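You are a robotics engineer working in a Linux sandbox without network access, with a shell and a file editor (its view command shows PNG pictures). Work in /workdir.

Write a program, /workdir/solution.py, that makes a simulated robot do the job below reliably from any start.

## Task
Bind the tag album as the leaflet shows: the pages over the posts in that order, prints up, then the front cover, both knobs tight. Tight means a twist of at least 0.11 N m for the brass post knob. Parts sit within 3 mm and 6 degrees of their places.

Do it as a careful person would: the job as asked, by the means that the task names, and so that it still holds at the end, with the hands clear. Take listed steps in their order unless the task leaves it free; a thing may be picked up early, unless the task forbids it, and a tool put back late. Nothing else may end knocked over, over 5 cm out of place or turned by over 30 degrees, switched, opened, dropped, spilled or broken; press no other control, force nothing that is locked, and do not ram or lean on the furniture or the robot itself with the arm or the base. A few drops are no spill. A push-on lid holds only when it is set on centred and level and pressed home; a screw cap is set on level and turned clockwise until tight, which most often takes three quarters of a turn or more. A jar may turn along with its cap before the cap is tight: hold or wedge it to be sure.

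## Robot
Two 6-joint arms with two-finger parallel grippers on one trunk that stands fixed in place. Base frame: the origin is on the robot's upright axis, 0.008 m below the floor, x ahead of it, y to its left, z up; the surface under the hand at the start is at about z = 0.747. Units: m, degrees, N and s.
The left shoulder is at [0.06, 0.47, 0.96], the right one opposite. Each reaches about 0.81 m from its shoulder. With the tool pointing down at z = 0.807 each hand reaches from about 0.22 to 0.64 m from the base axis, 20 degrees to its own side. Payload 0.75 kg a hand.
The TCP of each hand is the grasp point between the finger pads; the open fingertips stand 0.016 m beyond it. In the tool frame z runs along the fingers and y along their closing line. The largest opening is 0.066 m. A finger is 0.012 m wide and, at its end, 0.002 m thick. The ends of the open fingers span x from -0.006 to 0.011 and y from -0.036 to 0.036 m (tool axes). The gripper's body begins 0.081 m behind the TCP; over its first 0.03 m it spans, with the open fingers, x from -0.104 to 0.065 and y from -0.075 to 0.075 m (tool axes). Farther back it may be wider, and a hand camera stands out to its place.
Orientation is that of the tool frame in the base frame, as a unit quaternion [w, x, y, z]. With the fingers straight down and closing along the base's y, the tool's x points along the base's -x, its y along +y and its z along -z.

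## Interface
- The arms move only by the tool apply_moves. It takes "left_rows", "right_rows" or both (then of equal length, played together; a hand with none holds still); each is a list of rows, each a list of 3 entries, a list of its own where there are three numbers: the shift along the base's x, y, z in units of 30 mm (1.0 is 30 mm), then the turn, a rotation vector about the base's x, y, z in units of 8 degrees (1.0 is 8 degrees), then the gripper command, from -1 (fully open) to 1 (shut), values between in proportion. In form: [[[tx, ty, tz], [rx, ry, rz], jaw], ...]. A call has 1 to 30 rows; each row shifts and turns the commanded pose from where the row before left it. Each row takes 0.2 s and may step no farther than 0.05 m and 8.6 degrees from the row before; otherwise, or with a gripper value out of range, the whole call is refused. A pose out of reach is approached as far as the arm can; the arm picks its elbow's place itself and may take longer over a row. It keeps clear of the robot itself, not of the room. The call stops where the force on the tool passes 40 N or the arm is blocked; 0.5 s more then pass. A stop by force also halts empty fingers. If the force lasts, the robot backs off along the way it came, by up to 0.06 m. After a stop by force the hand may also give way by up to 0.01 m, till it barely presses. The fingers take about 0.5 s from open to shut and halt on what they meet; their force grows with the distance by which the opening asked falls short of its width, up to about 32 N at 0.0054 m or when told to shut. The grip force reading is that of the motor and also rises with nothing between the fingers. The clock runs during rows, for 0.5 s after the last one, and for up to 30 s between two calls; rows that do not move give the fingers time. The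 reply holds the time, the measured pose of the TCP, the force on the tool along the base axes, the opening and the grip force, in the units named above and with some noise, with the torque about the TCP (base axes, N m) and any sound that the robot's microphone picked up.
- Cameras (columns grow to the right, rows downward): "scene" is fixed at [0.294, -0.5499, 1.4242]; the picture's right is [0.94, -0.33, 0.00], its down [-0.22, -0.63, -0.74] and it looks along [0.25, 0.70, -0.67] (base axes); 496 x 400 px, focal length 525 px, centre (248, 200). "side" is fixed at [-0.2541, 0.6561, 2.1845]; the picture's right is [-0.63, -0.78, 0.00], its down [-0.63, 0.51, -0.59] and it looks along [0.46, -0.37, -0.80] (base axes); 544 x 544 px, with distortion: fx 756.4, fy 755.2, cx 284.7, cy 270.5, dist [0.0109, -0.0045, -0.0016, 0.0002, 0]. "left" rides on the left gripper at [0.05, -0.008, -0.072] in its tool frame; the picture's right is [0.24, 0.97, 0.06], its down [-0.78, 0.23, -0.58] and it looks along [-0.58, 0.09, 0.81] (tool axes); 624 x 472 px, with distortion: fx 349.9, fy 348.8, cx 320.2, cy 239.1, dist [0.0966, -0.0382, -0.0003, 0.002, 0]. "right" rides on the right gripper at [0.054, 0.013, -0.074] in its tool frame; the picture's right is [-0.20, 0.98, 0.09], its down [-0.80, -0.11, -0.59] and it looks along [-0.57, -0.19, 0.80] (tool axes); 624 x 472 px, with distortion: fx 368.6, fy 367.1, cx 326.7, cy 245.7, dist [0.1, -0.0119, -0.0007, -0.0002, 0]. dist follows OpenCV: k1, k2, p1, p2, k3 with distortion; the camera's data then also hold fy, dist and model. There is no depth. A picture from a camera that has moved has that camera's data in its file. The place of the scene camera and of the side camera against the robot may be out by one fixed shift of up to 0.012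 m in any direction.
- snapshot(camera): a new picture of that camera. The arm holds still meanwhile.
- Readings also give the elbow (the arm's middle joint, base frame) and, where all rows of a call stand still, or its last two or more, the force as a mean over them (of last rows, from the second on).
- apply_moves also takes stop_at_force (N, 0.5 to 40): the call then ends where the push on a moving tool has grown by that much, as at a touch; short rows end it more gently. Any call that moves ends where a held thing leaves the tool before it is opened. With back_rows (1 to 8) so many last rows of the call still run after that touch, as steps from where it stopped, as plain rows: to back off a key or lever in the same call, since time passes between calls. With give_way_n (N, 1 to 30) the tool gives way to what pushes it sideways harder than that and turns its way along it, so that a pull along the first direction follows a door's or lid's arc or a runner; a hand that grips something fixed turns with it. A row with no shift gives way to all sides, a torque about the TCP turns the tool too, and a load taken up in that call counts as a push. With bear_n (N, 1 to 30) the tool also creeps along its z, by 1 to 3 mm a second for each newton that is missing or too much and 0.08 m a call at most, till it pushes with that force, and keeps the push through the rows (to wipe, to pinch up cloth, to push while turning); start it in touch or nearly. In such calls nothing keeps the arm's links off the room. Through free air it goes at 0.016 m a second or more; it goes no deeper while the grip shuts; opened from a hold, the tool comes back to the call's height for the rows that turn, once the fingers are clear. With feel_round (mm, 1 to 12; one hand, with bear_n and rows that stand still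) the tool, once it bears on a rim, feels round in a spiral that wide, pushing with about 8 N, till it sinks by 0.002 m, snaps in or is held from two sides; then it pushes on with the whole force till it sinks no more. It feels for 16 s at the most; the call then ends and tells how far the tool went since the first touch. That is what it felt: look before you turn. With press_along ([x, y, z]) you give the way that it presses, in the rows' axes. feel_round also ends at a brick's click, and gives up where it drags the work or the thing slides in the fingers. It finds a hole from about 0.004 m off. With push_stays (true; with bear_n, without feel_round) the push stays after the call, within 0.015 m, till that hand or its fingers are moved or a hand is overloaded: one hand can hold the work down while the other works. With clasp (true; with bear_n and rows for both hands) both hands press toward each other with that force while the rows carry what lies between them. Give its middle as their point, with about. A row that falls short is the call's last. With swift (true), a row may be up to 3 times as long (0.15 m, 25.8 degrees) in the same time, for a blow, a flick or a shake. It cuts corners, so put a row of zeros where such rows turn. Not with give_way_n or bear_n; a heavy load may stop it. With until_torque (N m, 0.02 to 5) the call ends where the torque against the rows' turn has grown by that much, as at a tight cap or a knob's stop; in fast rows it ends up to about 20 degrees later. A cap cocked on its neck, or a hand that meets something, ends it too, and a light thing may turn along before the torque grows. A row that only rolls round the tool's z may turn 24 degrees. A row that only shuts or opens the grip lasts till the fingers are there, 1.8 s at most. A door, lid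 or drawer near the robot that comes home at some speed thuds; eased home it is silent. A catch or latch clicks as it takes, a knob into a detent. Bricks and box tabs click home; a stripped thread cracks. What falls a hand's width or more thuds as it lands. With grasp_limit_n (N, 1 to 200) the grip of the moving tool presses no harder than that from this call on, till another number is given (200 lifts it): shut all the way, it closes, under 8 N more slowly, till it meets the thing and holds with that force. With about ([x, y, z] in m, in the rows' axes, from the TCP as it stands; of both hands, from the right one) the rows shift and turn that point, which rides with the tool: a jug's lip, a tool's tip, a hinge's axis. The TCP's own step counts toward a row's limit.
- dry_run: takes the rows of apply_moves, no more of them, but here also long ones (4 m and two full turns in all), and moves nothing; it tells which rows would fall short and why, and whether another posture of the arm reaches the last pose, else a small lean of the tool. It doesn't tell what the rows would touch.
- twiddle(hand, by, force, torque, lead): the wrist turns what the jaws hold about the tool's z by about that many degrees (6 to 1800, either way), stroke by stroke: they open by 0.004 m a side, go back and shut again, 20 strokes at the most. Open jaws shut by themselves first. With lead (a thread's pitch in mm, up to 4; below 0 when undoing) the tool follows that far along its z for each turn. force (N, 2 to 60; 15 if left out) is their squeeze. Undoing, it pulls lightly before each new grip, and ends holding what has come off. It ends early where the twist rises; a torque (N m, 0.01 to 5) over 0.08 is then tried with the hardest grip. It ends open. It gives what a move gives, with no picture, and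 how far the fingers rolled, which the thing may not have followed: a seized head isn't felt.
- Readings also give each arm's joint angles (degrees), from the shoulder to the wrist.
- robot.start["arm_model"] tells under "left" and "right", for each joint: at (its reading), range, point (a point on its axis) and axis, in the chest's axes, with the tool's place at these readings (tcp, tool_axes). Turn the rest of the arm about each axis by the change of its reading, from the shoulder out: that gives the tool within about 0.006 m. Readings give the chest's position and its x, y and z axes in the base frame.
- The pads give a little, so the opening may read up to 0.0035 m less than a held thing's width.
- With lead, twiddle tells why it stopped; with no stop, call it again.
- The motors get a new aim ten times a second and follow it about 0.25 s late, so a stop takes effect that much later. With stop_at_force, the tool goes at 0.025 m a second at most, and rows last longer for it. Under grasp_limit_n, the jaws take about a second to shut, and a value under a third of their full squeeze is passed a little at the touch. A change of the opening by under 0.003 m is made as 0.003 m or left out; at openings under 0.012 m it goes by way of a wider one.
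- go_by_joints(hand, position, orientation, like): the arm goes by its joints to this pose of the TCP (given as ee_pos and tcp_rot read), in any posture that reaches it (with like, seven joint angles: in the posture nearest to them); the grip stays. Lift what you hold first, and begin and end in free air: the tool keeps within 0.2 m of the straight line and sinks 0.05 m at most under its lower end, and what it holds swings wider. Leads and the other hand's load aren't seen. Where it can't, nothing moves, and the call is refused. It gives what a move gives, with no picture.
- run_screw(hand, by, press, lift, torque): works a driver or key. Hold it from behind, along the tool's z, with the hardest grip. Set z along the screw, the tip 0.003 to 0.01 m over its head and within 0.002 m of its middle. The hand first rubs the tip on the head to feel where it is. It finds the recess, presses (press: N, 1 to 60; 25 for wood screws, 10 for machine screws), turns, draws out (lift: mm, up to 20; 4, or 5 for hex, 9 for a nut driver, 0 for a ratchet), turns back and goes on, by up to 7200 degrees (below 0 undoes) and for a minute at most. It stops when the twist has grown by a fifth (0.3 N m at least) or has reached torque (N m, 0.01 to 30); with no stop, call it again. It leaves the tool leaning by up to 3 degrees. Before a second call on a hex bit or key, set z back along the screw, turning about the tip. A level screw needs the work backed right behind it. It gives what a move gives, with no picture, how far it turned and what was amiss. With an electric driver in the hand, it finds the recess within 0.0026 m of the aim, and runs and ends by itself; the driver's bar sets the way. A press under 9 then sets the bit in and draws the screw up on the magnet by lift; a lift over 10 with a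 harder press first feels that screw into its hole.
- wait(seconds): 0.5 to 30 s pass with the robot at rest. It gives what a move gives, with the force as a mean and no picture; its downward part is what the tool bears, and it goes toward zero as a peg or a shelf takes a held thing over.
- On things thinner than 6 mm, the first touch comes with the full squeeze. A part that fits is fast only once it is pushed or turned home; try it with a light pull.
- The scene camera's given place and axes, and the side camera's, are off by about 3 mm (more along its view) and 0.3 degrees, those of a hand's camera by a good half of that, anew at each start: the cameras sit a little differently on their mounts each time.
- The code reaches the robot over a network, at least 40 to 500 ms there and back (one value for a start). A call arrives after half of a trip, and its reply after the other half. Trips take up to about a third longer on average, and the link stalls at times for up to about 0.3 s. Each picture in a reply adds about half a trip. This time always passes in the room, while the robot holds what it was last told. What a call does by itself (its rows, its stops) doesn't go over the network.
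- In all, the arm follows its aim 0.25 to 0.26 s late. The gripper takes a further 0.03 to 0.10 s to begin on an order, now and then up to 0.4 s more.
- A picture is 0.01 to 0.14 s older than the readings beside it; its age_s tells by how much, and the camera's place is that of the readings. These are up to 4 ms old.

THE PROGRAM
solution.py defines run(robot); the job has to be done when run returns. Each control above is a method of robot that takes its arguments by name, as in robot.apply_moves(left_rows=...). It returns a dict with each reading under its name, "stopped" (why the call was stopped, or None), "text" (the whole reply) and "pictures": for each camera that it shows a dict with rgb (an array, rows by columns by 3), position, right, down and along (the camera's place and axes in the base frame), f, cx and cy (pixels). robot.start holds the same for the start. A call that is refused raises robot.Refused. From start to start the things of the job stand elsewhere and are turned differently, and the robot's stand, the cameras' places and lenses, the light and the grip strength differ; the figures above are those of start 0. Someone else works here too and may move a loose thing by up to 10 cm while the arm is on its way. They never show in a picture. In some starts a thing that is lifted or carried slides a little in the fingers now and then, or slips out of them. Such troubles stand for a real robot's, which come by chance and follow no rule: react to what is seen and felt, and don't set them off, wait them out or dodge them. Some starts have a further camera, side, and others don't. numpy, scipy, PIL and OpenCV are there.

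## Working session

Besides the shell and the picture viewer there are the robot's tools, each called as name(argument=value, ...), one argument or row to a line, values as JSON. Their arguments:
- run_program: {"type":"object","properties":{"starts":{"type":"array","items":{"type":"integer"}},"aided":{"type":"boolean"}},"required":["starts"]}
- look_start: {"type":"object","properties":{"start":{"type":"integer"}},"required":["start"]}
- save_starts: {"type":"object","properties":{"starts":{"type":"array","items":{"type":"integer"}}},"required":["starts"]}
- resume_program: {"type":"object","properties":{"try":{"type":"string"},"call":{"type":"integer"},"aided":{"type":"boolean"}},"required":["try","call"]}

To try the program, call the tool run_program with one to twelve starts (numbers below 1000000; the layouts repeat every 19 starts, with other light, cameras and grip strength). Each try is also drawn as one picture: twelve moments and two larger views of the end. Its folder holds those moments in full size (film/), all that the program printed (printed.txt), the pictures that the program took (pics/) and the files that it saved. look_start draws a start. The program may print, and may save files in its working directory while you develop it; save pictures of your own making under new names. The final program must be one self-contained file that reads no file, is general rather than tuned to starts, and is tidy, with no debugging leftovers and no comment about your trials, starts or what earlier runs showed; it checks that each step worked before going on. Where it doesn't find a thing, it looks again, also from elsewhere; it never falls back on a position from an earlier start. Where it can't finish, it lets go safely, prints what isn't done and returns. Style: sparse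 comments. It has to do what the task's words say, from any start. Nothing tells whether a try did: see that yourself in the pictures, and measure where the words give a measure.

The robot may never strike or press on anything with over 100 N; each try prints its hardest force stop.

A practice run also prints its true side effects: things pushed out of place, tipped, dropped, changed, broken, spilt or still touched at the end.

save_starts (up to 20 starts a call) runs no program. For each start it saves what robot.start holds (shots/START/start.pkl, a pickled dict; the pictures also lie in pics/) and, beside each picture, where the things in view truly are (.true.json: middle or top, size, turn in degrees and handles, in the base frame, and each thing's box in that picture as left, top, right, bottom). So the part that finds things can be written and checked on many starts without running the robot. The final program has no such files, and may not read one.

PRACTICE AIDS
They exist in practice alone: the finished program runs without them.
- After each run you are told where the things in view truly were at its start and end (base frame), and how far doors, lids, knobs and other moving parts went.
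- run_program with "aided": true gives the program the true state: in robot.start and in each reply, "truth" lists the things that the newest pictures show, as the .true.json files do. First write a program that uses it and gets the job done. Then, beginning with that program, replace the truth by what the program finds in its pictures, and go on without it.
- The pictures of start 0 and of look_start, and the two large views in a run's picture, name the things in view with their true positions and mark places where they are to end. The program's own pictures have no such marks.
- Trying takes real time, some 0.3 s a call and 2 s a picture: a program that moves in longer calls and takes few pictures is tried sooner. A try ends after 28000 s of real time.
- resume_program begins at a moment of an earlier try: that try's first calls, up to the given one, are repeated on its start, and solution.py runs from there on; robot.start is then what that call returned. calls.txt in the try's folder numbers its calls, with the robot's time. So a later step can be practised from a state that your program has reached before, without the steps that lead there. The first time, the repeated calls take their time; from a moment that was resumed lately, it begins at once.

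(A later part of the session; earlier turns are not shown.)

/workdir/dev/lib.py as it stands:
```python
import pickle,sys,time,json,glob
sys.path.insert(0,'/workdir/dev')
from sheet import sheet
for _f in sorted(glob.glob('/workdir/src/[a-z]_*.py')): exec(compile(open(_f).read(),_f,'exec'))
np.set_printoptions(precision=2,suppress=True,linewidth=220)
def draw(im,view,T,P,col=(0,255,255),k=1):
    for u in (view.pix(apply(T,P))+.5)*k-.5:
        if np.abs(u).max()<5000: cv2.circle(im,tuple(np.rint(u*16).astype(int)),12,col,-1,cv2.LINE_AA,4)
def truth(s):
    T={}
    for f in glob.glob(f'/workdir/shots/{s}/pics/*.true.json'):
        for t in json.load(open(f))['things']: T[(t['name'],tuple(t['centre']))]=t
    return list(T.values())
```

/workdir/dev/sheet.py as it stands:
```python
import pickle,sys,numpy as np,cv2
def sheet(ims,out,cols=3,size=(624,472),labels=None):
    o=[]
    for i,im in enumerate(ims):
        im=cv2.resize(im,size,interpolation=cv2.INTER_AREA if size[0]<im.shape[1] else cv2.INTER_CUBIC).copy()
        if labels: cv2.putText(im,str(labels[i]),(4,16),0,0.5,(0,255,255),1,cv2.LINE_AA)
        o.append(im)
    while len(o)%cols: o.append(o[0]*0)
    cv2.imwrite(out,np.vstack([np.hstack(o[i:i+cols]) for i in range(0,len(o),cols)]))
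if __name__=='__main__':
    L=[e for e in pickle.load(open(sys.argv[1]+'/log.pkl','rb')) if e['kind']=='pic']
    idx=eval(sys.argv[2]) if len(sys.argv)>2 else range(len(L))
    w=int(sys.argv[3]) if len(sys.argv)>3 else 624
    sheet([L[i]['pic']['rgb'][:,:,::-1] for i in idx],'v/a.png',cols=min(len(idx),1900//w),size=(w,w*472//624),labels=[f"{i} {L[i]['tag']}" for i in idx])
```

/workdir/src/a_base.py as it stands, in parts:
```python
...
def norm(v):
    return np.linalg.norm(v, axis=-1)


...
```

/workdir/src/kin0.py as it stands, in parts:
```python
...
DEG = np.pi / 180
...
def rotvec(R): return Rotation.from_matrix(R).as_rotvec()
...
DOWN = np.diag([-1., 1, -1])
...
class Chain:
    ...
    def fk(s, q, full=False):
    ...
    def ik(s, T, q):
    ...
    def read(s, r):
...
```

View /workdir/v/a.png

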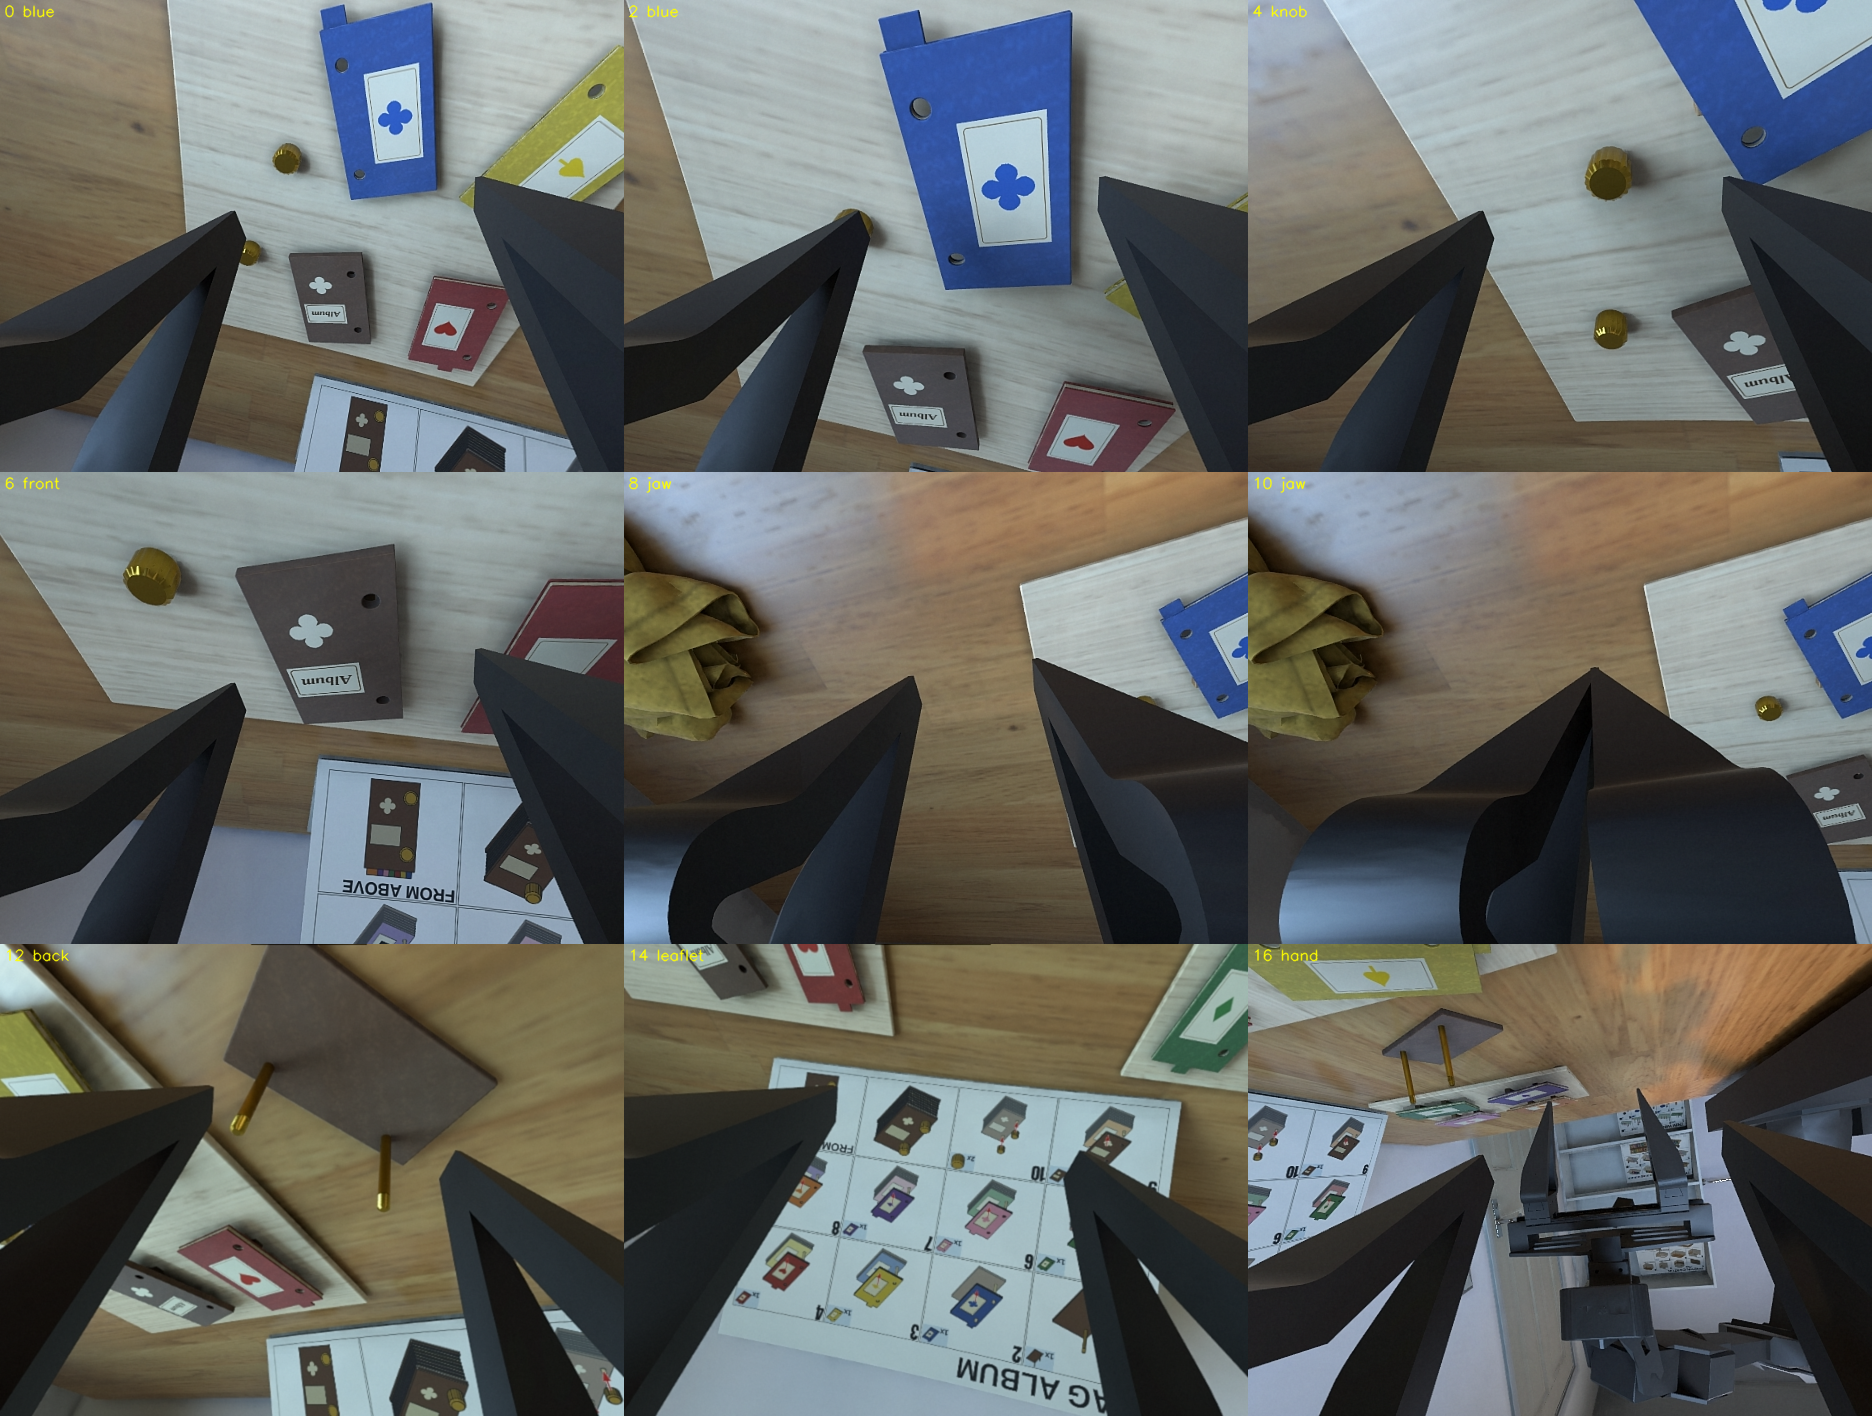

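```bash
cd /workdir && cat > dev/t7.py <<'EOF'
exec(open('src/kin0.py').read())
exec(open('dev/lib.py').read())
def grav(C,q):
    F,J,P=C.fk(q,True); A=J[3:].T
    def tau(p,n): return np.where(np.arange(6)<n,np.sum(np.cross(p-P,Z)*A,1),0)
    def mom(v): return np.cross(v,Z)@A.T
    return np.stack([tau(P[2],2),tau(P[4],4),mom(F[:3,2])*.1,mom(F[:3,0])*.1,mom(F[:3,1])*.1],1)
for run,s in (('004',0),('004',4),('004',10),('006',0),('006',5),('003',0)):
  LL=pickle.load(open(f'runs/{run}_start{s}/log.pkl','rb'))
  st=pickle.load(open(f'shots/{s}/start.pkl','rb'))
  for side in ('left','right'):
    C=Chain(st,side); E=[e for e in LL if e['kind']=='move' and e['side']==side]
    if len(E)<14: continue
    q0=C.read(st); prev=q0; rows=[]
    for e in E:
        dq=e['q']-prev; prev=e['q']
        F,J,_=C.fk(e['qc'],True)
        B=np.linalg.solve(J,np.block([[np.eye(3),np.zeros((3,3))],[np.zeros((3,3)),F[:3,:3]]]))
        G=grav(C,e['q'])
        if e['q'][2]<35*DEG: continue
        for j in range(6):
            if abs(dq[j])<1*DEG: continue
            a=np.zeros(6+6+30); a[:6]=-B[j]; a[6+j]=np.sign(dq[j]); a[12+5*j:17+5*j]=G[j]
            rows.append((j,a,e['qc'][j]-e['q'][j]))
    jj=np.array([r[0] for r in rows]);A=np.array([r[1] for r in rows]);b=np.array([r[2] for r in rows])
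    w=np.ones(len(b))
    for it in range(5):
        x=np.linalg.solve((A.T*w)@A+np.diag([.01]*6+[.001]*6+[.003]*30),(A.T*w)@b); r=b-A@x; w=1/(1+(r/(.3*DEG))**2)
    print(run,s,side,len(E),'dp',x[:3]/MM,'dR',x[3:6]/DEG,'fric',x[6:12]/DEG,'res',np.array([r[jj==j].std() for j in range(6)])/DEG)
    print('   start pose',C.fk(q0)[:3,3]*1e3,rotvec(DOWN.T@C.fk(q0)[:3,:3])/DEG)
    print('   ',*(x[12:].reshape(6,5)/DEG)[1:])
EOF
python3 dev/t7.py
```

```text
004 0 right 53 dp [-2.21  0.41 10.29] dR [-0.97 -0.75 -0.01] fric [0.18 1.3  0.2  0.22 0.19 0.16] res [0.2  0.44 0.6  0.11 0.35 0.23]
   start pose [ 333.45 -119.02 1026.13] [0.49 0.48 0.01]
    [ 4.65  1.53 -0.48 -0.08  0.76] [ 0.    0.15  6.12  1.05 -0.66] [ 0.    0.01  1.34  0.24 -0.52] [ 0.    0.   -2.69  0.95 -1.43] [ 0.    0.   -0.    0.01 -1.36]
004 4 left 52 dp [-1.39  1.14 11.59] dR [ 1.13 -0.74 -0.01] fric [0.2  1.24 0.36 0.12 0.2  0.27] res [0.1  0.16 0.28 0.14 0.25 0.15]
   start pose [ 340.21   99.53 1021.63] [-0.61  0.42  0.04]
    [ 2.36  2.8  -0.39  0.86 -0.06] [ 0.   -0.2   3.79 -1.32 -0.07] [ 0.   -0.    3.93 -0.34 -0.31] [ 0.    0.   -2.3   1.36 -0.69] [ 0.    0.    0.   -2.81 -0.73]
004 4 right 78 dp [-0.85 -0.65  6.56] dR [-0.71 -0.83  0.14] fric [0.19 1.23 0.4  0.17 0.19 0.21] res [0.13 0.58 0.57 0.09 0.39 0.18]
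   start pose [ 352.98 -224.71 1054.96] [0.45 0.55 0.01]
    [ 2.32  1.74 -2.74  0.79 -0.46] [0.   1.66 4.62 1.81 0.48] [ 0.    0.01  1.97  0.43 -0.38] [ 0.    0.   -2.9   0.44  0.21] [ 0.    0.    0.   -1.04  1.11]
004 10 right 53 dp [-0.81 -1.64  5.98] dR [-0.62 -0.72  0.04] fric [0.13 1.3  0.55 0.13 0.27 0.16] res [0.14 0.21 0.41 0.12 0.28 0.21]
   start pose [ 343.04 -239.75 1080.14] [0.54 0.47 0.04]
    [ 4.25  1.17 -0.7  -0.08 -1.16] [ 0.    0.91  0.96 -0.65  4.1 ] [ 0.    0.    2.7   0.07 -1.36] [ 0.    0.   -1.24  1.15 -4.4 ] [ 0.    0.   -0.    0.54  0.02]
006 0 right 51 dp [-0.81  0.03 13.19] dR [-1.13 -0.93 -0.01] fric [0.19 1.28 0.52 0.14 0.28 0.14] res [0.1  0.17 0.18 0.08 0.15 0.05]
   start pose [ 333.45 -119.02 1026.13] [0.49 0.48 0.01]
    [ 0.73  3.32  0.49 -0.43  0.57] [ 0.    0.89 -0.18 -0.22  0.31] [ 0.   -0.   -0.01  0.01  0.  ] [ 0.    0.    0.02  0.2  -0.3 ] [ 0.    0.   -0.    0.07  0.02]
006 5 right 51 dp [-2.07 -3.93 -1.29] dR [ 0.45 -0.13 -0.04] fric [0.2  1.25 0.28 0.23 0.1  0.2 ] res [0.07 0.55 0.24 0.1  0.17 0.11]
   start pose [ 373.74 -187.96 1014.28] [ 0.48  0.46 -0.12]
    [-0.03  1.14  0.3  -0.16  0.23] [ 0.   -0.28 -0.1   0.01 -0.04] [ 0.   -0.   -0.12  0.06  0.1 ] [ 0.    0.    0.13  0.13 -0.18] [ 0.    0.    0.   -0.08 -0.03]
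003 0 right 278 dp [-0.15  1.33 10.57] dR [-1.34 -0.89  0.1 ] fric [0.15 1.26 0.47 0.29 0.31 0.06] res [0.17 0.21 0.39 0.09 0.29 0.09]
   start pose [ 333.45 -119.02 1026.13] [0.49 0.48 0.01]
    [2.   2.53 0.47 3.03 0.31] [ 0.    1.54 -0.19 -3.32 -0.56] [0.   0.   2.5  1.2  0.41] [0.   0.   2.   1.33 3.08] [ 0.    0.   -0.    0.04 -1.31]
```

```bash
cd /workdir && cat > dev/t8.py <<'EOF'
exec(open('dev/t7.py').read().split('for run,s')[0])
for run,s,side in (('004',4,'left'),('004',10,'right')):
    LL=pickle.load(open(f'runs/{run}_start{s}/log.pkl','rb'))
    st=pickle.load(open(f'shots/{s}/start.pkl','rb'))
    C=Chain(st,side); E=[e for e in LL if e['kind']=='move' and e['side']==side]
    q0=C.read(st); prev=q0; R0=C.fk(q0)[:3,:3]
    for e in E[:34]:
        dq=e['q']-prev; prev=e['q']
        F=C.fk(e['qc']); F[:3,:3]=F[:3,:3]@R0.T@DOWN; F[:3,3]+=[-.001,0,.008]
        qc=C.ik(F,e['qc'])
        if qc is None: continue
        lag=(qc-e['q'])/DEG-np.sign(dq)*[.18,1.27,.45,.14,.22,.16]
        G=grav(C,e['q'])
        f=lambda v,k='6.2f':' '.join(format(x,k) for x in v)
        print(f(e['q']/DEG,'4.0f'),'|',f(dq/DEG,'4.0f'),'|',f(lag,'5.2f'),'|',f(G[1:5,2]*10,'5.2f'),'|',f(G[1:3,1]*10,'5.2f'), e['r']['stopped'] or '')
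EOF
python3 dev/t8.py; grep -v "^$" runs/004_start4/calls.txt | head -5; python3 - <<'EOF'
import pickle
L=pickle.load(open('/workdir/runs/004_start4/log.pkl','rb'))
print([e for e in L if e['kind']=='move'][5]['r']['text'])
EOF
```

```text
  22   -7  109    1   79   22 |  -31  -29   42    1  -13  -31 |  0.44 -0.17  0.08 -0.38 -0.46  0.80 |  0.02  0.02  0.01  0.02 | -3.18 -2.93 
  29   63   36   -0   77   14 |    7   70  -73   -1   -2   -8 |  0.11 -0.20 -2.97 -0.27  1.64  0.08 | -0.08 -0.08 -0.01 -0.08 | -5.91 -2.96 
  21   61   43    4   81   40 |   -9   -2    7    4    4   26 | -0.05 -0.90 -2.12 -0.13  1.45  0.35 |  0.09  0.09  0.06  0.09 | -5.83 -2.91 
  34   57   51    6   87   19 |   14   -4    9    2    6  -21 |  0.16 -1.11 -1.43 -0.21  0.84  0.06 |  0.27  0.27  0.09  0.27 | -5.69 -2.84 
  20   48   71   20   79   47 |  -15  -10   20   15   -8   28 |  0.07 -1.24 -0.29  0.03  0.27 -0.08 |  0.28  0.28  0.30  0.31 | -5.25 -2.63 
  34   40   71   -8   61  117 |   14   -7    0  -28  -18   70 | -0.12 -1.32 -0.85  0.64  0.04 -0.40 | -0.14 -0.14 -0.12 -0.13 | -5.18 -2.79 
  24   17   99   13   63   -5 |  -10  -23   27   22    3 -122 |  0.11 -0.77 -0.33 -0.32 -0.01  0.21 | -0.02 -0.02  0.19  0.00 | -4.15 -2.69 
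  20   63   29   10   97  -92 |   -4   46  -70   -3   34  -87 |  0.05 -2.30  1.27 -0.15 -1.31 -0.48 |  0.15  0.15  0.18  0.15 | -5.94 -3.00 
  19   41   72   23   57  127 |   -1  -22   42   13  -40  219 |  0.03 -1.53  0.05  0.99 -0.23 -0.67 | -0.21 -0.21  0.31 -0.14 | -5.18 -2.77 
  19   41   72   23   57  127 |    0   -0   -0    0   -0    0 | -0.35 -1.53  0.95  0.95 -0.22 -0.82 | -0.21 -0.21  0.31 -0.14 | -5.18 -2.77 
  12   20  112   32   44  -63 |   -7  -21   40    9  -13 -190 |  0.47 -0.70 -0.27 -0.61 -0.56  0.53 | -0.15 -0.15  0.28  0.01 | -3.82 -2.25 
  44   36   72   -8   67  133 |   32   16  -39  -40   23  196 | -0.28 -1.56 -0.26  0.71  0.01 -0.27 | -0.09 -0.09 -0.12 -0.09 | -5.08 -2.85 
  36   22  106   -2   41   81 |   -8  -14   33    5  -26  -52 |  0.12 -0.59 -0.89  0.12  0.37 -0.33 | -0.20 -0.20 -0.02 -0.20 | -4.04 -2.38 
  26   31   76   13   56  147 |  -10   10  -30   15   15   66 | -0.17 -1.67  0.18  0.92 -0.56 -0.67 | -0.29 -0.29  0.18 -0.27 | -4.93 -2.86 
  38   31   76   -5   62  161 |   12   -0   -1  -18    6   15 | -0.07  0.20 -0.78  0.62 -0.08 -0.48 | -0.19 -0.19 -0.07 -0.19 | -4.93 -2.87 
  39   42   68  -27   71  -64 |    1   11   -7  -22    9 -225 |  0.38 -1.80  0.78 -1.04 -0.81  0.83 | -0.01 -0.01 -0.41  0.06 | -5.26 -2.82 
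  40   43   67  -30   73  -79 |    0    1   -1   -2    1  -15 |  0.12 -2.17  1.13 -0.55 -1.30  0.71 |  0.01  0.01 -0.44  0.09 | -5.30 -2.81 
  26   43   68   17   69   27 |  -14    0    1   46   -4  106 |  0.20 -3.16 -1.26 -0.38  0.69  0.63 | -0.01 -0.01  0.25  0.02 | -5.29 -2.79 
  39   58   43  -19   91   99 |   13   14  -24  -36   22   72 | -0.05 -0.93 -1.36  0.18  0.95  0.13 |  0.20  0.20 -0.32  0.21 | -5.80 -2.94 
  17   28   94   22   62  -66 |  -22  -30   50   41  -29 -165 |  0.25 -1.28 -0.08 -0.23 -0.51  0.09 |  0.03  0.03  0.28  0.10 | -4.48 -2.55 
  46   38   75  -28   70   80 |   29   10  -19  -50    8  146 |  0.19 -0.87 -0.85 -0.07  0.59  0.34 |  0.01  0.01 -0.40  0.08 | -5.07 -2.76 
  20   43   61   23   78   92 |  -26    6  -14   51    8   12 | -0.03 -1.23 -0.13  0.76 -0.13 -0.06 |  0.01  0.01  0.38  0.04 | -5.40 -2.91 
  31   43   64    0   72  101 |   11   -0    3  -23   -5    9 | -0.00  0.20 -1.11  0.61  0.64 -0.07 | -0.01 -0.01  0.00 -0.01 | -5.35 -2.87 
   9   27  100   30   52 -100 |  -22  -16   36   30  -20 -201 |  0.37 -1.25  0.25 -0.04 -1.23  0.05 | -0.08 -0.08  0.32  0.05 | -4.28 -2.40 
  41   32   93  -25   44   76 |   33    5   -7  -55   -9  176 | -0.00 -1.23 -0.81  0.20  0.84 -0.31 | -0.23 -0.23 -0.24 -0.15 | -4.55 -2.46 
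  17   32   83    4   59  -75 |  -25    0  -10   28   16 -151 |  0.21 -3.83 -0.20 -0.46 -0.34  0.38 | -0.10 -0.10  0.05 -0.10 | -4.82 -2.73 
  36   26   92    5   43  130 |   20   -6    9    2  -16  205 | -0.23 -1.32 -0.10  0.76 -0.12 -1.00 | -0.32 -0.32  0.06 -0.32 | -4.51 -2.65 
  38   37   74    0   60  134 |    2   10  -18   -5   17    4 | -0.26 -1.29 -0.37  0.60 -0.25 -0.30 | -0.16 -0.16  0.01 -0.16 | -5.07 -2.81 
  30   24   96   -3   56  -12 |   -8  -13   22   -4   -4 -146 |  0.34 -0.96 -0.36 -0.71  0.33  0.78 | -0.08 -0.08 -0.04 -0.07 | -4.36 -2.61 
  30   41   60   -4   92  -18 |   -0   17  -36   -1   36   -6 |  0.42 -1.67  0.08 -0.39 -0.08  0.23 |  0.22  0.22 -0.07  0.22 | -5.36 -2.95 
  25   51   52   10   75  167 |   -4   10   -8   14  -17  185 | -0.14 -1.70  0.49  0.82 -0.73 -0.20 | -0.05 -0.05  0.16 -0.04 | -5.63 -2.93 
  32   32   91  -17   49   47 |    7  -19   39  -27  -25 -120 |  0.30 -0.83 -0.97 -0.27  0.78  0.26 | -0.15 -0.15 -0.18 -0.11 | -4.60 -2.50 
  30   35   86   -0   59   63 |   -2    3   -6   16    9   16 |  0.05 -1.03 -0.72 -0.12  0.47  0.37 | -0.01 -0.01 -0.00 -0.01 | -4.79 -2.57 
  32   35   88   -0   57   65 |    2   -0    2    0   -2    2 | -0.02  0.94 -0.70 -0.17  0.30  0.31 | -0.00 -0.00 -0.00 -0.00 | -4.72 -2.51 
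  23   -7  110    0   78   23 |  -16   -9   26    0  -17  -16 | -0.27 -0.02 -0.94  0.11  0.64 -0.58 |  0.01  0.01  0.00  0.01 | -3.16 -2.92 
  30   64   34   -3   79   41 |    7   71  -76   -3    1   18 | -0.10 -2.04 -0.10  0.08  0.10  0.03 | -0.06 -0.06 -0.05 -0.06 | -5.93 -2.97 
  45   70   28  -24   74   71 |   15    6   -6  -21   -5   30 | -0.16 -1.02 -2.33  0.14  1.28 -0.59 | -0.16 -0.16 -0.39 -0.12 | -5.99 -2.97 
  35   66   35   17   99   43 |   -9   -4    7   40   25  -29 |  0.04 -1.68 -0.67  0.28  0.71  0.18 |  0.34  0.34  0.27  0.34 | -5.93 -2.94 
  30   56   55    8   95   17 |   -6  -10   20   -8   -4  -26 |  0.21 -1.90 -0.19 -0.05  0.42  0.31 |  0.43  0.43  0.13  0.44 | -5.62 -2.80 
  31   60   35    3   99   18 |    1    4  -20   -5    4    2 | -0.02 -1.66 -0.71 -0.07  0.44 -0.14 |  0.24  0.24  0.05  0.24 | -5.88 -2.99 
  29   38   64   14   90   -5 |   -2  -22   29   12   -9  -24 |  0.12 -1.48 -0.83 -0.02  0.75 -0.17 |  0.21  0.21  0.24  0.22 | -5.25 -2.93 
  27   53   42   22   91   61 |   -1   15  -22    8    1   67 |  0.08 -1.35 -1.41  0.46  0.66  0.40 |  0.09  0.09  0.38  0.09 | -5.74 -2.99 
  37   49   55  -10   82  -91 |   10   -4   13  -32   -9 -153 | -0.06 -1.59 -0.75 -0.01  0.33  0.01 |  0.09  0.09 -0.17  0.10 | -5.56 -2.92 
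  38   56   41  -16   91  -78 |    1    8  -13   -6    9   13 | -0.10 -1.55 -1.17 -0.22  0.47 -0.44 |  0.15  0.15 -0.26  0.15 | -5.80 -2.97 
  34   56   44    8   78  150 |   -4   -0    2   23  -13  228 |  0.01 -1.03 -0.52  0.29 -0.20  0.06 | -0.03 -0.03  0.13 -0.03 | -5.78 -2.95 
  34   56   44   10   77  166 |   -0   -0    0    2   -1   15 | -0.07 -0.91 -0.76  0.37  0.20 -0.02 | -0.05 -0.05  0.16 -0.04 | -5.78 -2.95 
  33   60   26    1   92  -65 |   -1    4  -18   -9   15 -230 |  0.26 -2.23 -0.10 -0.19  0.07 -0.07 | -0.03 -0.03  0.02 -0.03 | -5.89 -2.99 
  33   62   20   -2   97 -103 |    0    2   -6   -2    5  -38 | -0.06 -1.78 -0.64  0.00  0.13 -0.07 | -0.02 -0.02 -0.03 -0.02 | -5.90 -2.97 
  49   27   95  -29   58   63 |   16  -35   75  -27  -39  166 | -0.03 -1.34 -0.74  0.15  0.89 -0.45 | -0.06 -0.06 -0.34  0.05 | -4.44 -2.54 
  30   34   80    4   61 -112 |  -19    7  -14   33    3 -175 |  0.23 -1.87 -0.25 -0.32 -0.11  0.43 | -0.08 -0.08  0.06 -0.08 | -4.90 -2.73 
  39   51   39   -3   89  102 |    9   17  -42   -8   28  214 | -0.18 -0.64 -2.74  0.43  1.66 -0.20 | -0.01 -0.01 -0.06 -0.01 | -5.71 -3.00 
  24   60   32    9  102  -71 |  -15    9   -7   12   13 -174 |  0.18 -1.41 -1.28 -0.12  0.42  0.09 |  0.23  0.23  0.16  0.23 | -5.89 -3.00 
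  41   46   67   -8   58  151 |   17  -15   35  -18  -44  223 |  0.00 -1.74 -0.36  0.34 -0.19 -0.02 | -0.17 -0.17 -0.11 -0.16 | -5.33 -2.77 
  39   40   61  -13   87  -43 |   -1   -5   -7   -4   29 -195 |  0.36 -1.30 -0.65 -0.48  0.18  0.26 |  0.14  0.14 -0.21  0.14 | -5.34 -2.95 
  31   40   58   -7   71 -116 |   -8   -0   -2    6  -17  -73 |  0.23 -0.07 -0.19 -0.06 -0.40  0.00 | -0.19 -0.19 -0.11 -0.19 | -5.36 -2.97 
  45   37   73   -8   59  133 |   13   -4   15   -1  -12  249 |  0.00 -1.56 -0.76  0.57  0.68  0.05 | -0.19 -0.19 -0.11 -0.19 | -5.08 -2.82 
  46   36   74   -8   59  150 |    1   -0    0    0    0   17 | -0.01 -1.70 -0.39  0.30 -0.06 -0.23 | -0.19 -0.19 -0.11 -0.18 | -5.08 -2.82 
  45   47   49   -4   99   18 |   -0   10  -24    3   40 -132 |  0.34 -1.14 -1.85 -0.39  1.45 -0.10 |  0.25  0.25 -0.08  0.25 | -5.57 -2.98 
  47   41   63  -26   80  -86 |    2   -5   13  -21  -18 -104 |  0.16 -1.62 -0.59 -0.34  0.13  0.10 |  0.05  0.05 -0.41  0.09 | -5.34 -2.91 
  47   44   67  -27   64  -70 |   -0    2    5   -1  -16   16 |  0.43 -1.78 -0.28 -0.41 -0.07  0.31 | -0.11 -0.11 -0.38 -0.04 | -5.30 -2.80 
  46   32   92  -15   43   61 |   -1  -11   24   11  -21  131 |  0.23 -1.27 -1.10  0.42  1.18 -0.21 | -0.24 -0.24 -0.15 -0.21 | -4.59 -2.49 
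  34   16  108   -3   42   14 |  -12  -17   16   12   -1  -47 |  0.21 -1.17 -0.77 -0.22  1.17  0.25 | -0.24 -0.24 -0.03 -0.24 | -3.87 -2.49 
  43   46   55  -12   78   78 |    9   31  -53   -9   35   63 |  0.04 -1.08 -2.07  0.22  1.35 -0.37 | -0.02 -0.02 -0.20 -0.01 | -5.52 -2.94 
  23   46   56   21   78   71 |  -20   -0    1   33    1   -6 |  0.18  0.99 -1.31  0.13  0.76  0.28 | -0.00 -0.00  0.34  0.02 | -5.50 -2.93 
  26   49   54    3   78  -71 |    4    3   -3  -18   -0 -142 |  0.14 -2.03 -0.28 -0.13  0.27  0.48 |  0.01  0.01  0.05  0.01 | -5.58 -2.93 
  40   26   99  -15   47    7 |   13  -23   46  -18  -31   78 |  0.12 -1.19 -0.85 -0.02  0.88  0.01 | -0.15 -0.15 -0.16 -0.12 | -4.29 -2.46 
  23   24   90   26   51  130 |  -16   -2  -10   41    4  123 |  0.01 -1.30 -0.83  0.54  0.49 -0.16 | -0.30 -0.30  0.31 -0.21 | -4.50 -2.75 
  45   43   75   -0   63   53 |   22   19  -15  -26   12  -78 |  0.08 -1.39 -1.37  0.15  1.08 -0.12 | -0.00 -0.00 -0.00 -0.00 | -5.14 -2.66 
1 1.8 s apply_moves
2 4.5 s apply_moves
3 8.1 s apply_moves
4 8.5 s snapshot
5 10.6 s apply_moves
clock: 15.8
left_ee_pos: [0.3504, 0.3503, 1.0028]
left_tcp_rot: [-0.01, 0.002, 1.0, -0.003]
left_wrist_force: [5.4, -2.6, 0.6]
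left_ft_torque: [0.07, 0.11, 0.0]
left_grip_width: 0.066
left_gripper_force: 0.0
left_joint angles: [22.0, -6.7, 0.0, 108.7, 0.7, 79.0, 21.6]
left_elbow: [0.0818, 0.461, 1.265]
right_ee_pos: [0.4692, -0.1597, 0.8064]
right_tcp_rot: [-0.216, 0.012, 0.976, 0.0]
right_wrist_force: [-6.5, -4.7, 0.9]
right_ft_torque: [-0.03, -0.04, 0.03]
right_grip_width: 0.066
right_gripper_force: 0.1
right_joint angles: [32.1, 60.4, 0.0, 42.9, 13.4, 97.8, 32.8]
right_elbow: [0.306, -0.3159, 1.0571]
right joints allow a turn about the tool's z of: [140.0, -200.0]
chest position: [-0.0, -0.0001, 0.9601]
chest axes: [[1.0, 0.0, 0.0], [0.0, 1.0, 0.0], [0.0, 0.0, 1.0]]
```

```bash
cd /workdir && cat > dev/t9.py <<'EOF'
exec(open('dev/t7.py').read().split('for run,s')[0])
sets=[]
for run,s in (('004',0),('004',4),('004',10)):
  LL=pickle.load(open(f'runs/{run}_start{s}/log.pkl','rb'))
  st=pickle.load(open(f'shots/{s}/start.pkl','rb'))
  for side in ('left','right'):
    C=Chain(st,side); E=[e for e in LL if e['kind']=='move' and e['side']==side]
    if len(E)<14: continue
    q0=C.read(st); prev=q0; rows=[]
    for e in E:
        dq=e['q']-prev; prev=e['q']
        if e['q'][2]<35*DEG or C.fk(e['q'])[2,3]<.80: continue
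        rows.append((e['qc'],e['q'],dq,grav(C,e['q'])))
    sets.append((s,side,C,rows))
FR=np.array([.18,1.27,.45,.14,.22,.16])*DEG
for s,side,C,rows in sets:
  print(s,side,len(rows))
  for name,use in (('dp dR',[0,3]),('+tool p',[0,1,3]),('+base R',[0,2,3]),('all',[0,1,2,3]),('dp dR joint',[0,3,4,5]),('dp dR grav',[0,3,6]),('dp dR toolp grav',[0,1,3,6])):
    A=[];b=[];jj=[]
    for qc,q,dq,G in rows:
        F,J,_=C.fk(qc,True); O=np.zeros((3,3));I=np.eye(3)
        B=np.c_[np.linalg.solve(J,np.block([[I,F[:3,:3],O,O],[O,O,I,F[:3,:3]]])),np.eye(6),np.eye(6)[1]*G[:,1],np.eye(6)[2]*(G[:,1]+G[:,2]*.6),np.eye(6)[4]*G[:,2]]
        B=np.hstack([B[:,3*u:3*u+3] for u in use])
        for j in range(6):
            if abs(dq[j])>2*DEG: A.append(-B[j]);b.append(qc[j]-q[j]-FR[j]*np.sign(dq[j]));jj.append(j)
    A,b,jj=map(np.array,(A,b,jj)); w=np.ones(len(b))
    for it in range(5):
        x=np.linalg.solve((A.T*w)@A+np.eye(A.shape[1])*.003,(A.T*w)@b); r=b-A@x; w=1/(1+(r/(.3*DEG))**2)
    print('  ',name.ljust(18),'res',np.array([np.median(np.abs(r[jj==j]))*1.48 for j in range(6)])/DEG,*[x[3*i:3*i+3]/(MM if u<2 else DEG) for i,u in enumerate(use)])
EOF
python3 dev/t9.py
```

```text
0 right 38
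   dp dR              res [0.18 1.62 0.81 0.24 0.49 0.34] [-0.76  1.74  4.81] [-1.   -0.66 -0.01]
   +tool p            res [0.19 1.4  0.73 0.19 0.49 0.33] [-0.16  2.04  2.58] [ 0.45 -1.03 -1.41] [-0.86 -0.6   0.01]
   +base R            res [0.15 0.66 0.47 0.2  0.49 0.25] [-2.95 -1.54 -4.38] [-0.9   1.1  -0.08] [-0.98 -0.82  0.03]
   all                res [0.29 0.65 0.8  0.13 0.48 0.31] [-2.37 -0.82 -7.81] [ 0.25 -1.07 -3.76] [-0.88  1.09 -0.11] [-0.9  -0.78  0.02]
   dp dR joint        res [0.15 0.31 0.48 0.18 0.38 0.28] [-2.09  2.37 11.19] [-1.02 -0.73 -0.07] [-0.2   1.67  0.69] [-0.01 -0.52 -0.04]
   dp dR grav         res [0.17 0.21 0.36 0.17 0.4  0.34] [-1.43  1.24  8.89] [-1.02 -0.77 -0.  ] [-3.02 -1.34  3.93]
   dp dR toolp grav   res [0.15 0.25 0.26 0.17 0.31 0.35] [-1.41  1.58  6.52] [ 0.11 -0.11 -2.74] [-1.03 -0.79 -0.04] [-3.17 -1.03  2.69]
4 left 43
   dp dR              res [0.09 2.12 0.41 0.17 0.29 0.2 ] [-0.19  0.64  8.73] [ 1.11 -0.7  -0.02]
   +tool p            res [0.08 2.02 0.42 0.21 0.31 0.17] [0.03 0.57 8.99] [0.23 0.62 0.69] [ 1.03 -0.67 -0.03]
   +base R            res [0.12 0.68 0.41 0.19 0.33 0.19] [-3.13  2.35 -1.48] [ 0.67  1.16 -0.01] [ 1.12 -0.78  0.  ]
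   all                res [0.11 0.65 0.43 0.2  0.34 0.18] [-3.07  2.35 -1.95] [ 0.08 -0.08 -0.46] [ 0.68  1.17 -0.  ] [ 1.13 -0.77  0.  ]
   dp dR joint        res [0.11 0.32 0.21 0.19 0.25 0.21] [-0.6   0.56 12.39] [ 1.07 -0.76  0.01] [-0.05  1.74  0.39] [ 0.01 -0.35 -0.05]
   dp dR grav         res [0.11 0.22 0.28 0.17 0.26 0.16] [-0.71  0.84 10.72] [ 1.09 -0.74  0.01] [-3.32 -0.62 -0.39]
   dp dR toolp grav   res [0.11 0.21 0.21 0.14 0.25 0.17] [-0.79  1.   10.96] [ 0.3  -0.3   0.17] [ 1.13 -0.71  0.  ] [-3.35 -0.61 -0.42]
4 right 63
   dp dR              res [0.12 1.8  0.79 0.16 0.4  0.24] [-0.47 -0.35  4.41] [-0.71 -0.82  0.1 ]
   +tool p            res [0.14 1.87 0.71 0.13 0.35 0.25] [-0.61 -0.6   2.88] [-0.01  0.04 -2.08] [-0.71 -0.86  0.1 ]
   +base R            res [0.1  0.73 0.73 0.18 0.29 0.22] [-2.72 -1.66 -3.98] [-0.6   0.95  0.35] [-0.77 -0.83  0.46]
   all                res [0.13 0.64 0.57 0.16 0.3  0.2 ] [-3.18 -2.1  -8.98] [ 0.49 -0.78 -4.41] [-0.66  1.1   0.05] [-0.64 -0.85  0.18]
   dp dR joint        res [0.12 0.31 0.36 0.14 0.27 0.2 ] [ 0.12 -0.07  5.49] [-0.71 -0.82  0.06] [0.05 1.12 0.82] [ 0.   -0.09  0.07]
   dp dR grav         res [0.12 0.34 0.36 0.15 0.28 0.2 ] [-0.06  0.12  5.13] [-0.72 -0.83  0.1 ] [-2.16 -2.68 -0.2 ]
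   dp dR toolp grav   res [0.12 0.27 0.33 0.11 0.32 0.2 ] [-0.46 -0.06  4.69] [-0.24 -0.25 -0.99] [-0.68 -0.88  0.09] [-2.36 -2.35 -0.33]
10 right 35
   dp dR              res [0.12 2.16 0.4  0.16 0.2  0.21] [-1.04 -1.15  4.44] [-0.78 -0.74  0.01]
   +tool p            res [0.13 2.19 0.39 0.16 0.18 0.21] [-1.08 -1.16  4.37] [ 0.12 -0.23 -0.14] [-0.75 -0.73  0.01]
   +base R            res [0.13 0.6  0.69 0.15 0.44 0.2 ] [-2.95 -2.41 -6.47] [-0.78  0.98  0.08] [-0.8  -0.78  0.06]
   all                res [0.13 0.63 0.75 0.15 0.45 0.22] [-2.92 -2.32 -8.77] [ 0.19 -0.36 -2.23] [-0.8   1.03  0.15] [-0.77 -0.78  0.11]
   dp dR joint        res [0.11 0.18 0.35 0.21 0.16 0.24] [-1.58 -2.    7.51] [-0.8  -0.76  0.01] [0.07 1.89 0.11] [-0.06 -0.15  0.05]
   dp dR grav         res [0.12 0.17 0.29 0.16 0.13 0.22] [-2.11 -1.78  6.89] [-0.8  -0.77  0.  ] [-3.72  0.12  1.02]
   dp dR toolp grav   res [0.11 0.19 0.31 0.19 0.13 0.23] [-2.04 -1.72  6.92] [ 0.17 -0.22  0.23] [-0.76 -0.75  0.  ] [-3.66  0.08  1.24]
```

```bash
cd /workdir && cat > dev/t10.py <<'EOF'
exec(open('src/kin0.py').read())
LL=pickle.load(open('runs/003_start0/log.pkl','rb'))
for j in range(6):
    E=[e for e in LL if e.get('j')==j]
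    print(j,'c',' '.join(f"{(e['qc'][j]-E[0]['qc'][j])/DEG:5.2f}" for e in E[:36]))
    print(j,'q',' '.join(f"{(e['q'][j]-E[0]['q'][j])/DEG:5.2f}" for e in E[:36]))
EOF
python3 dev/t10.py
```

```text
0 c  0.00  0.10  0.20  0.30  0.40  0.50  0.60  0.70  0.80  0.90  1.00  1.10  1.20  1.30  1.20  1.10  1.00  0.90  0.80  0.70  0.60  0.50  0.40  0.30  0.20  0.10  0.00 -0.10 -0.20 -0.30 -0.40 -0.50 -0.60 -0.70 -0.80 -0.90
0 q  0.00  0.09  0.22  0.39  0.40  0.50  0.69  0.77  0.78  0.92  0.92  0.92  1.12  1.34  1.33  1.33  1.31  1.27  1.20  1.02  0.93  0.77  0.57  0.38  0.38  0.33  0.33  0.33  0.18  0.07 -0.05 -0.20 -0.30 -0.36 -0.51 -0.59
1 c  0.00  0.25  0.50  0.75  1.00  1.25  1.50  1.75  2.00  2.25  2.50  2.75  3.00  3.25  3.00  2.75  2.50  2.25  2.00  1.75  1.50  1.25  1.00  0.75  0.50  0.25  0.00 -0.25 -0.50 -0.75 -1.00 -1.25 -1.50 -1.75 -2.00 -2.25
1 q  0.00  0.03  0.14  0.80  0.83  1.06  1.21  1.91  2.00  2.07  2.52  2.59  3.12  3.14  3.14  3.16  3.17  3.17  3.16  3.15  3.15  3.12  3.12  3.13  3.11  3.08  2.71  2.52  2.29  2.17  1.58  1.58  1.18  0.89  0.74  0.70
2 c  0.00  0.20  0.40  0.60  0.80  1.00  1.20  1.40  1.60  1.80  2.00  2.20  2.40  2.60  2.40  2.20  2.00  1.80  1.60  1.40  1.20  1.00  0.80  0.60  0.40  0.20  0.00 -0.20 -0.40 -0.60 -0.80 -1.00 -1.20 -1.40 -1.60 -1.80
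2 q  0.00  0.30  0.70  0.90  1.00  1.50  1.50  1.51  1.59  1.94  2.11  2.22  2.22  2.64  2.64  2.47  2.21  2.14  1.87  1.61  1.50  1.00  0.80  0.51  0.42  0.41  0.40  0.01  0.01 -0.78 -0.79 -0.98 -1.07 -1.52 -1.69 -1.70
3 c  0.00  0.15  0.30  0.45  0.60  0.75  0.90  1.05  1.20  1.35  1.50  1.65  1.80  1.95  1.80  1.65  1.50  1.35  1.20  1.05  0.90  0.75  0.60  0.45  0.30  0.15 -0.00 -0.15 -0.30 -0.45 -0.60 -0.75 -0.90 -1.05 -1.20 -1.35
3 q  0.00  0.34  0.34  0.34  0.69  0.69  0.69  1.09  1.09  1.47  1.47  1.47  1.81  1.81  1.81  1.81  1.82  1.50  1.50  1.19  1.19  0.90  0.90  0.90  0.56  0.56  0.18  0.18 -0.13 -0.13 -0.13 -0.50 -0.50 -0.79 -0.80 -0.80
4 c  0.00  0.15  0.30  0.45  0.60  0.75  0.90  1.05  1.20  1.35  1.50  1.65  1.80  1.95  1.80  1.65  1.50  1.35  1.20  1.05  0.90  0.75  0.60  0.45  0.30  0.15  0.00 -0.15 -0.30 -0.45 -0.60 -0.75 -0.90 -1.05 -1.20 -1.35
4 q  0.00  0.00  0.03  0.08  0.08  0.74  0.74  0.74  0.76  1.34  1.34  1.34  1.71  1.71  1.71  1.71  1.71  1.15  1.15  1.15  1.22  0.83  0.76  0.76  0.76  0.42  0.42  0.14  0.13 -0.45 -0.48 -0.48 -0.97 -0.97 -0.97 -0.97
5 c  0.00  0.15  0.30  0.45  0.60  0.75  0.90  1.05  1.20  1.35  1.50  1.65  1.80  1.95  1.80  1.65  1.50  1.35  1.20  1.05  0.90  0.75  0.60  0.45  0.30  0.15  0.00 -0.15 -0.30 -0.45 -0.60 -0.75 -0.90 -1.05 -1.20 -1.35
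5 q  0.00  0.00  0.00  0.21  0.38  0.38  0.69  0.69  0.95  1.17  1.27  1.49  1.49  1.71  1.71  1.71  1.71  1.71  1.28  1.28  1.28  0.90  0.90  0.79  0.16  0.16  0.16 -0.41 -0.41 -0.41 -0.41 -0.69 -0.69 -0.69 -1.00 -1.11
```

save_starts(
  starts=[100019,200020,300021,400022,500023,600024,700025,800026,900027,123428,223429,323430,423431,523432,623433,723434,823435,923436,54337,64338],
)

```text
shots/100019: start.pkl, pics/000_scene.true.json, pics/000_right.true.json, pics/000_left.true.json, pics/000_side.true.json
shots/200020: start.pkl, pics/000_scene.true.json, pics/000_right.true.json, pics/000_left.true.json, pics/000_side.true.json
shots/300021: start.pkl, pics/000_scene.true.json, pics/000_right.true.json, pics/000_left.true.json, pics/000_side.true.json
shots/400022: start.pkl, pics/000_scene.true.json, pics/000_right.true.json, pics/000_left.true.json, pics/000_side.true.json
shots/500023: start.pkl, pics/000_scene.true.json, pics/000_right.true.json, pics/000_left.true.json, pics/000_side.true.json
shots/600024: start.pkl, pics/000_scene.true.json, pics/000_right.true.json, pics/000_left.true.json, pics/000_side.true.json
shots/700025: start.pkl, pics/000_scene.true.json, pics/000_right.true.json, pics/000_left.true.json, pics/000_side.true.json
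shots/800026: start.pkl, pics/000_scene.true.json, pics/000_right.true.json, pics/000_left.true.json, pics/000_side.true.json
shots/900027: start.pkl, pics/000_scene.true.json, pics/000_right.true.json, pics/000_left.true.json, pics/000_side.true.json
shots/123428: start.pkl, pics/000_scene.true.json, pics/000_right.true.json, pics/000_left.true.json, pics/000_side.true.json
shots/223429: start.pkl, pics/000_scene.true.json, pics/000_right.true.json, pics/000_left.true.json, pics/000_side.true.json
shots/323430: start.pkl, pics/000_scene.true.json, pics/000_right.true.json, pics/000_left.true.json, pics/000_side.true.json
shots/423431: start.pkl, pics/000_scene.true.json, pics/000_right.true.json, pics/000_left.true.json, pics/000_side.true.json
shots/523432: start.pkl, pics/000_scene.true.json, pics/000_right.true.json, pics/000_left.true.json, pics/000_side.true.json
shots/623433: start.pkl, pics/000_scene.true.json, pics/000_right.true.json, pics/000_left.true.json, pics/000_side.true.json
shots/723434: start.pkl, pics/000_scene.true.json, pics/000_right.true.json, pics/000_left.true.json, pics/000_side.true.json
shots/823435: start.pkl, pics/000_scene.true.json, pics/000_right.true.json, pics/000_left.true.json, pics/000_side.true.json
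shots/923436: start.pkl, pics/000_scene.true.json, pics/000_right.true.json, pics/000_left.true.json, pics/000_side.true.json
shots/54337: start.pkl, pics/000_scene.true.json, pics/000_right.true.json, pics/000_left.true.json, pics/000_side.true.json
shots/64338: start.pkl, pics/000_scene.true.json, pics/000_right.true.json, pics/000_left.true.json, pics/000_side.true.json
```

```bash
cd /workdir && cat > dev/t11.py <<'EOF'
exec(open('dev/lib.py').read())
import os
S=sorted((int(s) for s in os.listdir('shots')),key=lambda s:(s%19,s))
for s in S:
    T=truth(s); b=[t for t in T if 'back' in t['name']]
    far=lambda t:norm(np.array(t['centre'][:2])-[.06,.47*np.sign(t['centre'][1])])
    g=lambda n:[(t['centre'][:2],t['yaw']) for t in T if n in t['name']]
    print(s%19,s,g('back'),g('blue'),'tilt',max(t['tilt'] for t in T),'knob far',[round(far(t),2).item() for t in T if 'knob' in t['name']],'page far',max([round(far(t),2).item() for t in T if 'album p' in t['name'] or 'front' in t['name']]))
EOF
python3 dev/t11.py
```

```text
0 0 [([0.51, 0.073], 124.0)] [([0.486, -0.161], 119.0)] tilt 0 knob far [0.61, 0.54] page far 0.71Traceback (most recent call last):
  File "/workdir/dev/t11.py", line 8, in <module>
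    print(s%19,s,g('back'),g('blue'),'tilt',max(t['tilt'] for t in T),'knob far',[round(far(t),2).item() for t in T if 'knob' in t['name']],'page far',max([round(far(t),2).item() for t in T if 'album p' in t['name'] or 'front' in t['name']]))
                                            ~~~^^^^^^^^^^^^^^^^^^^^^^
  File "/workdir/dev/t11.py", line 8, in <genexpr>
    print(s%19,s,g('back'),g('blue'),'tilt',max(t['tilt'] for t in T),'knob far',[round(far(t),2).item() for t in T if 'knob' in t['name']],'page far',max([round(far(t),2).item() for t in T if 'album p' in t['name'] or 'front' in t['name']]))
                                                ~^^^^^^^^
KeyError: 'tilt'
```

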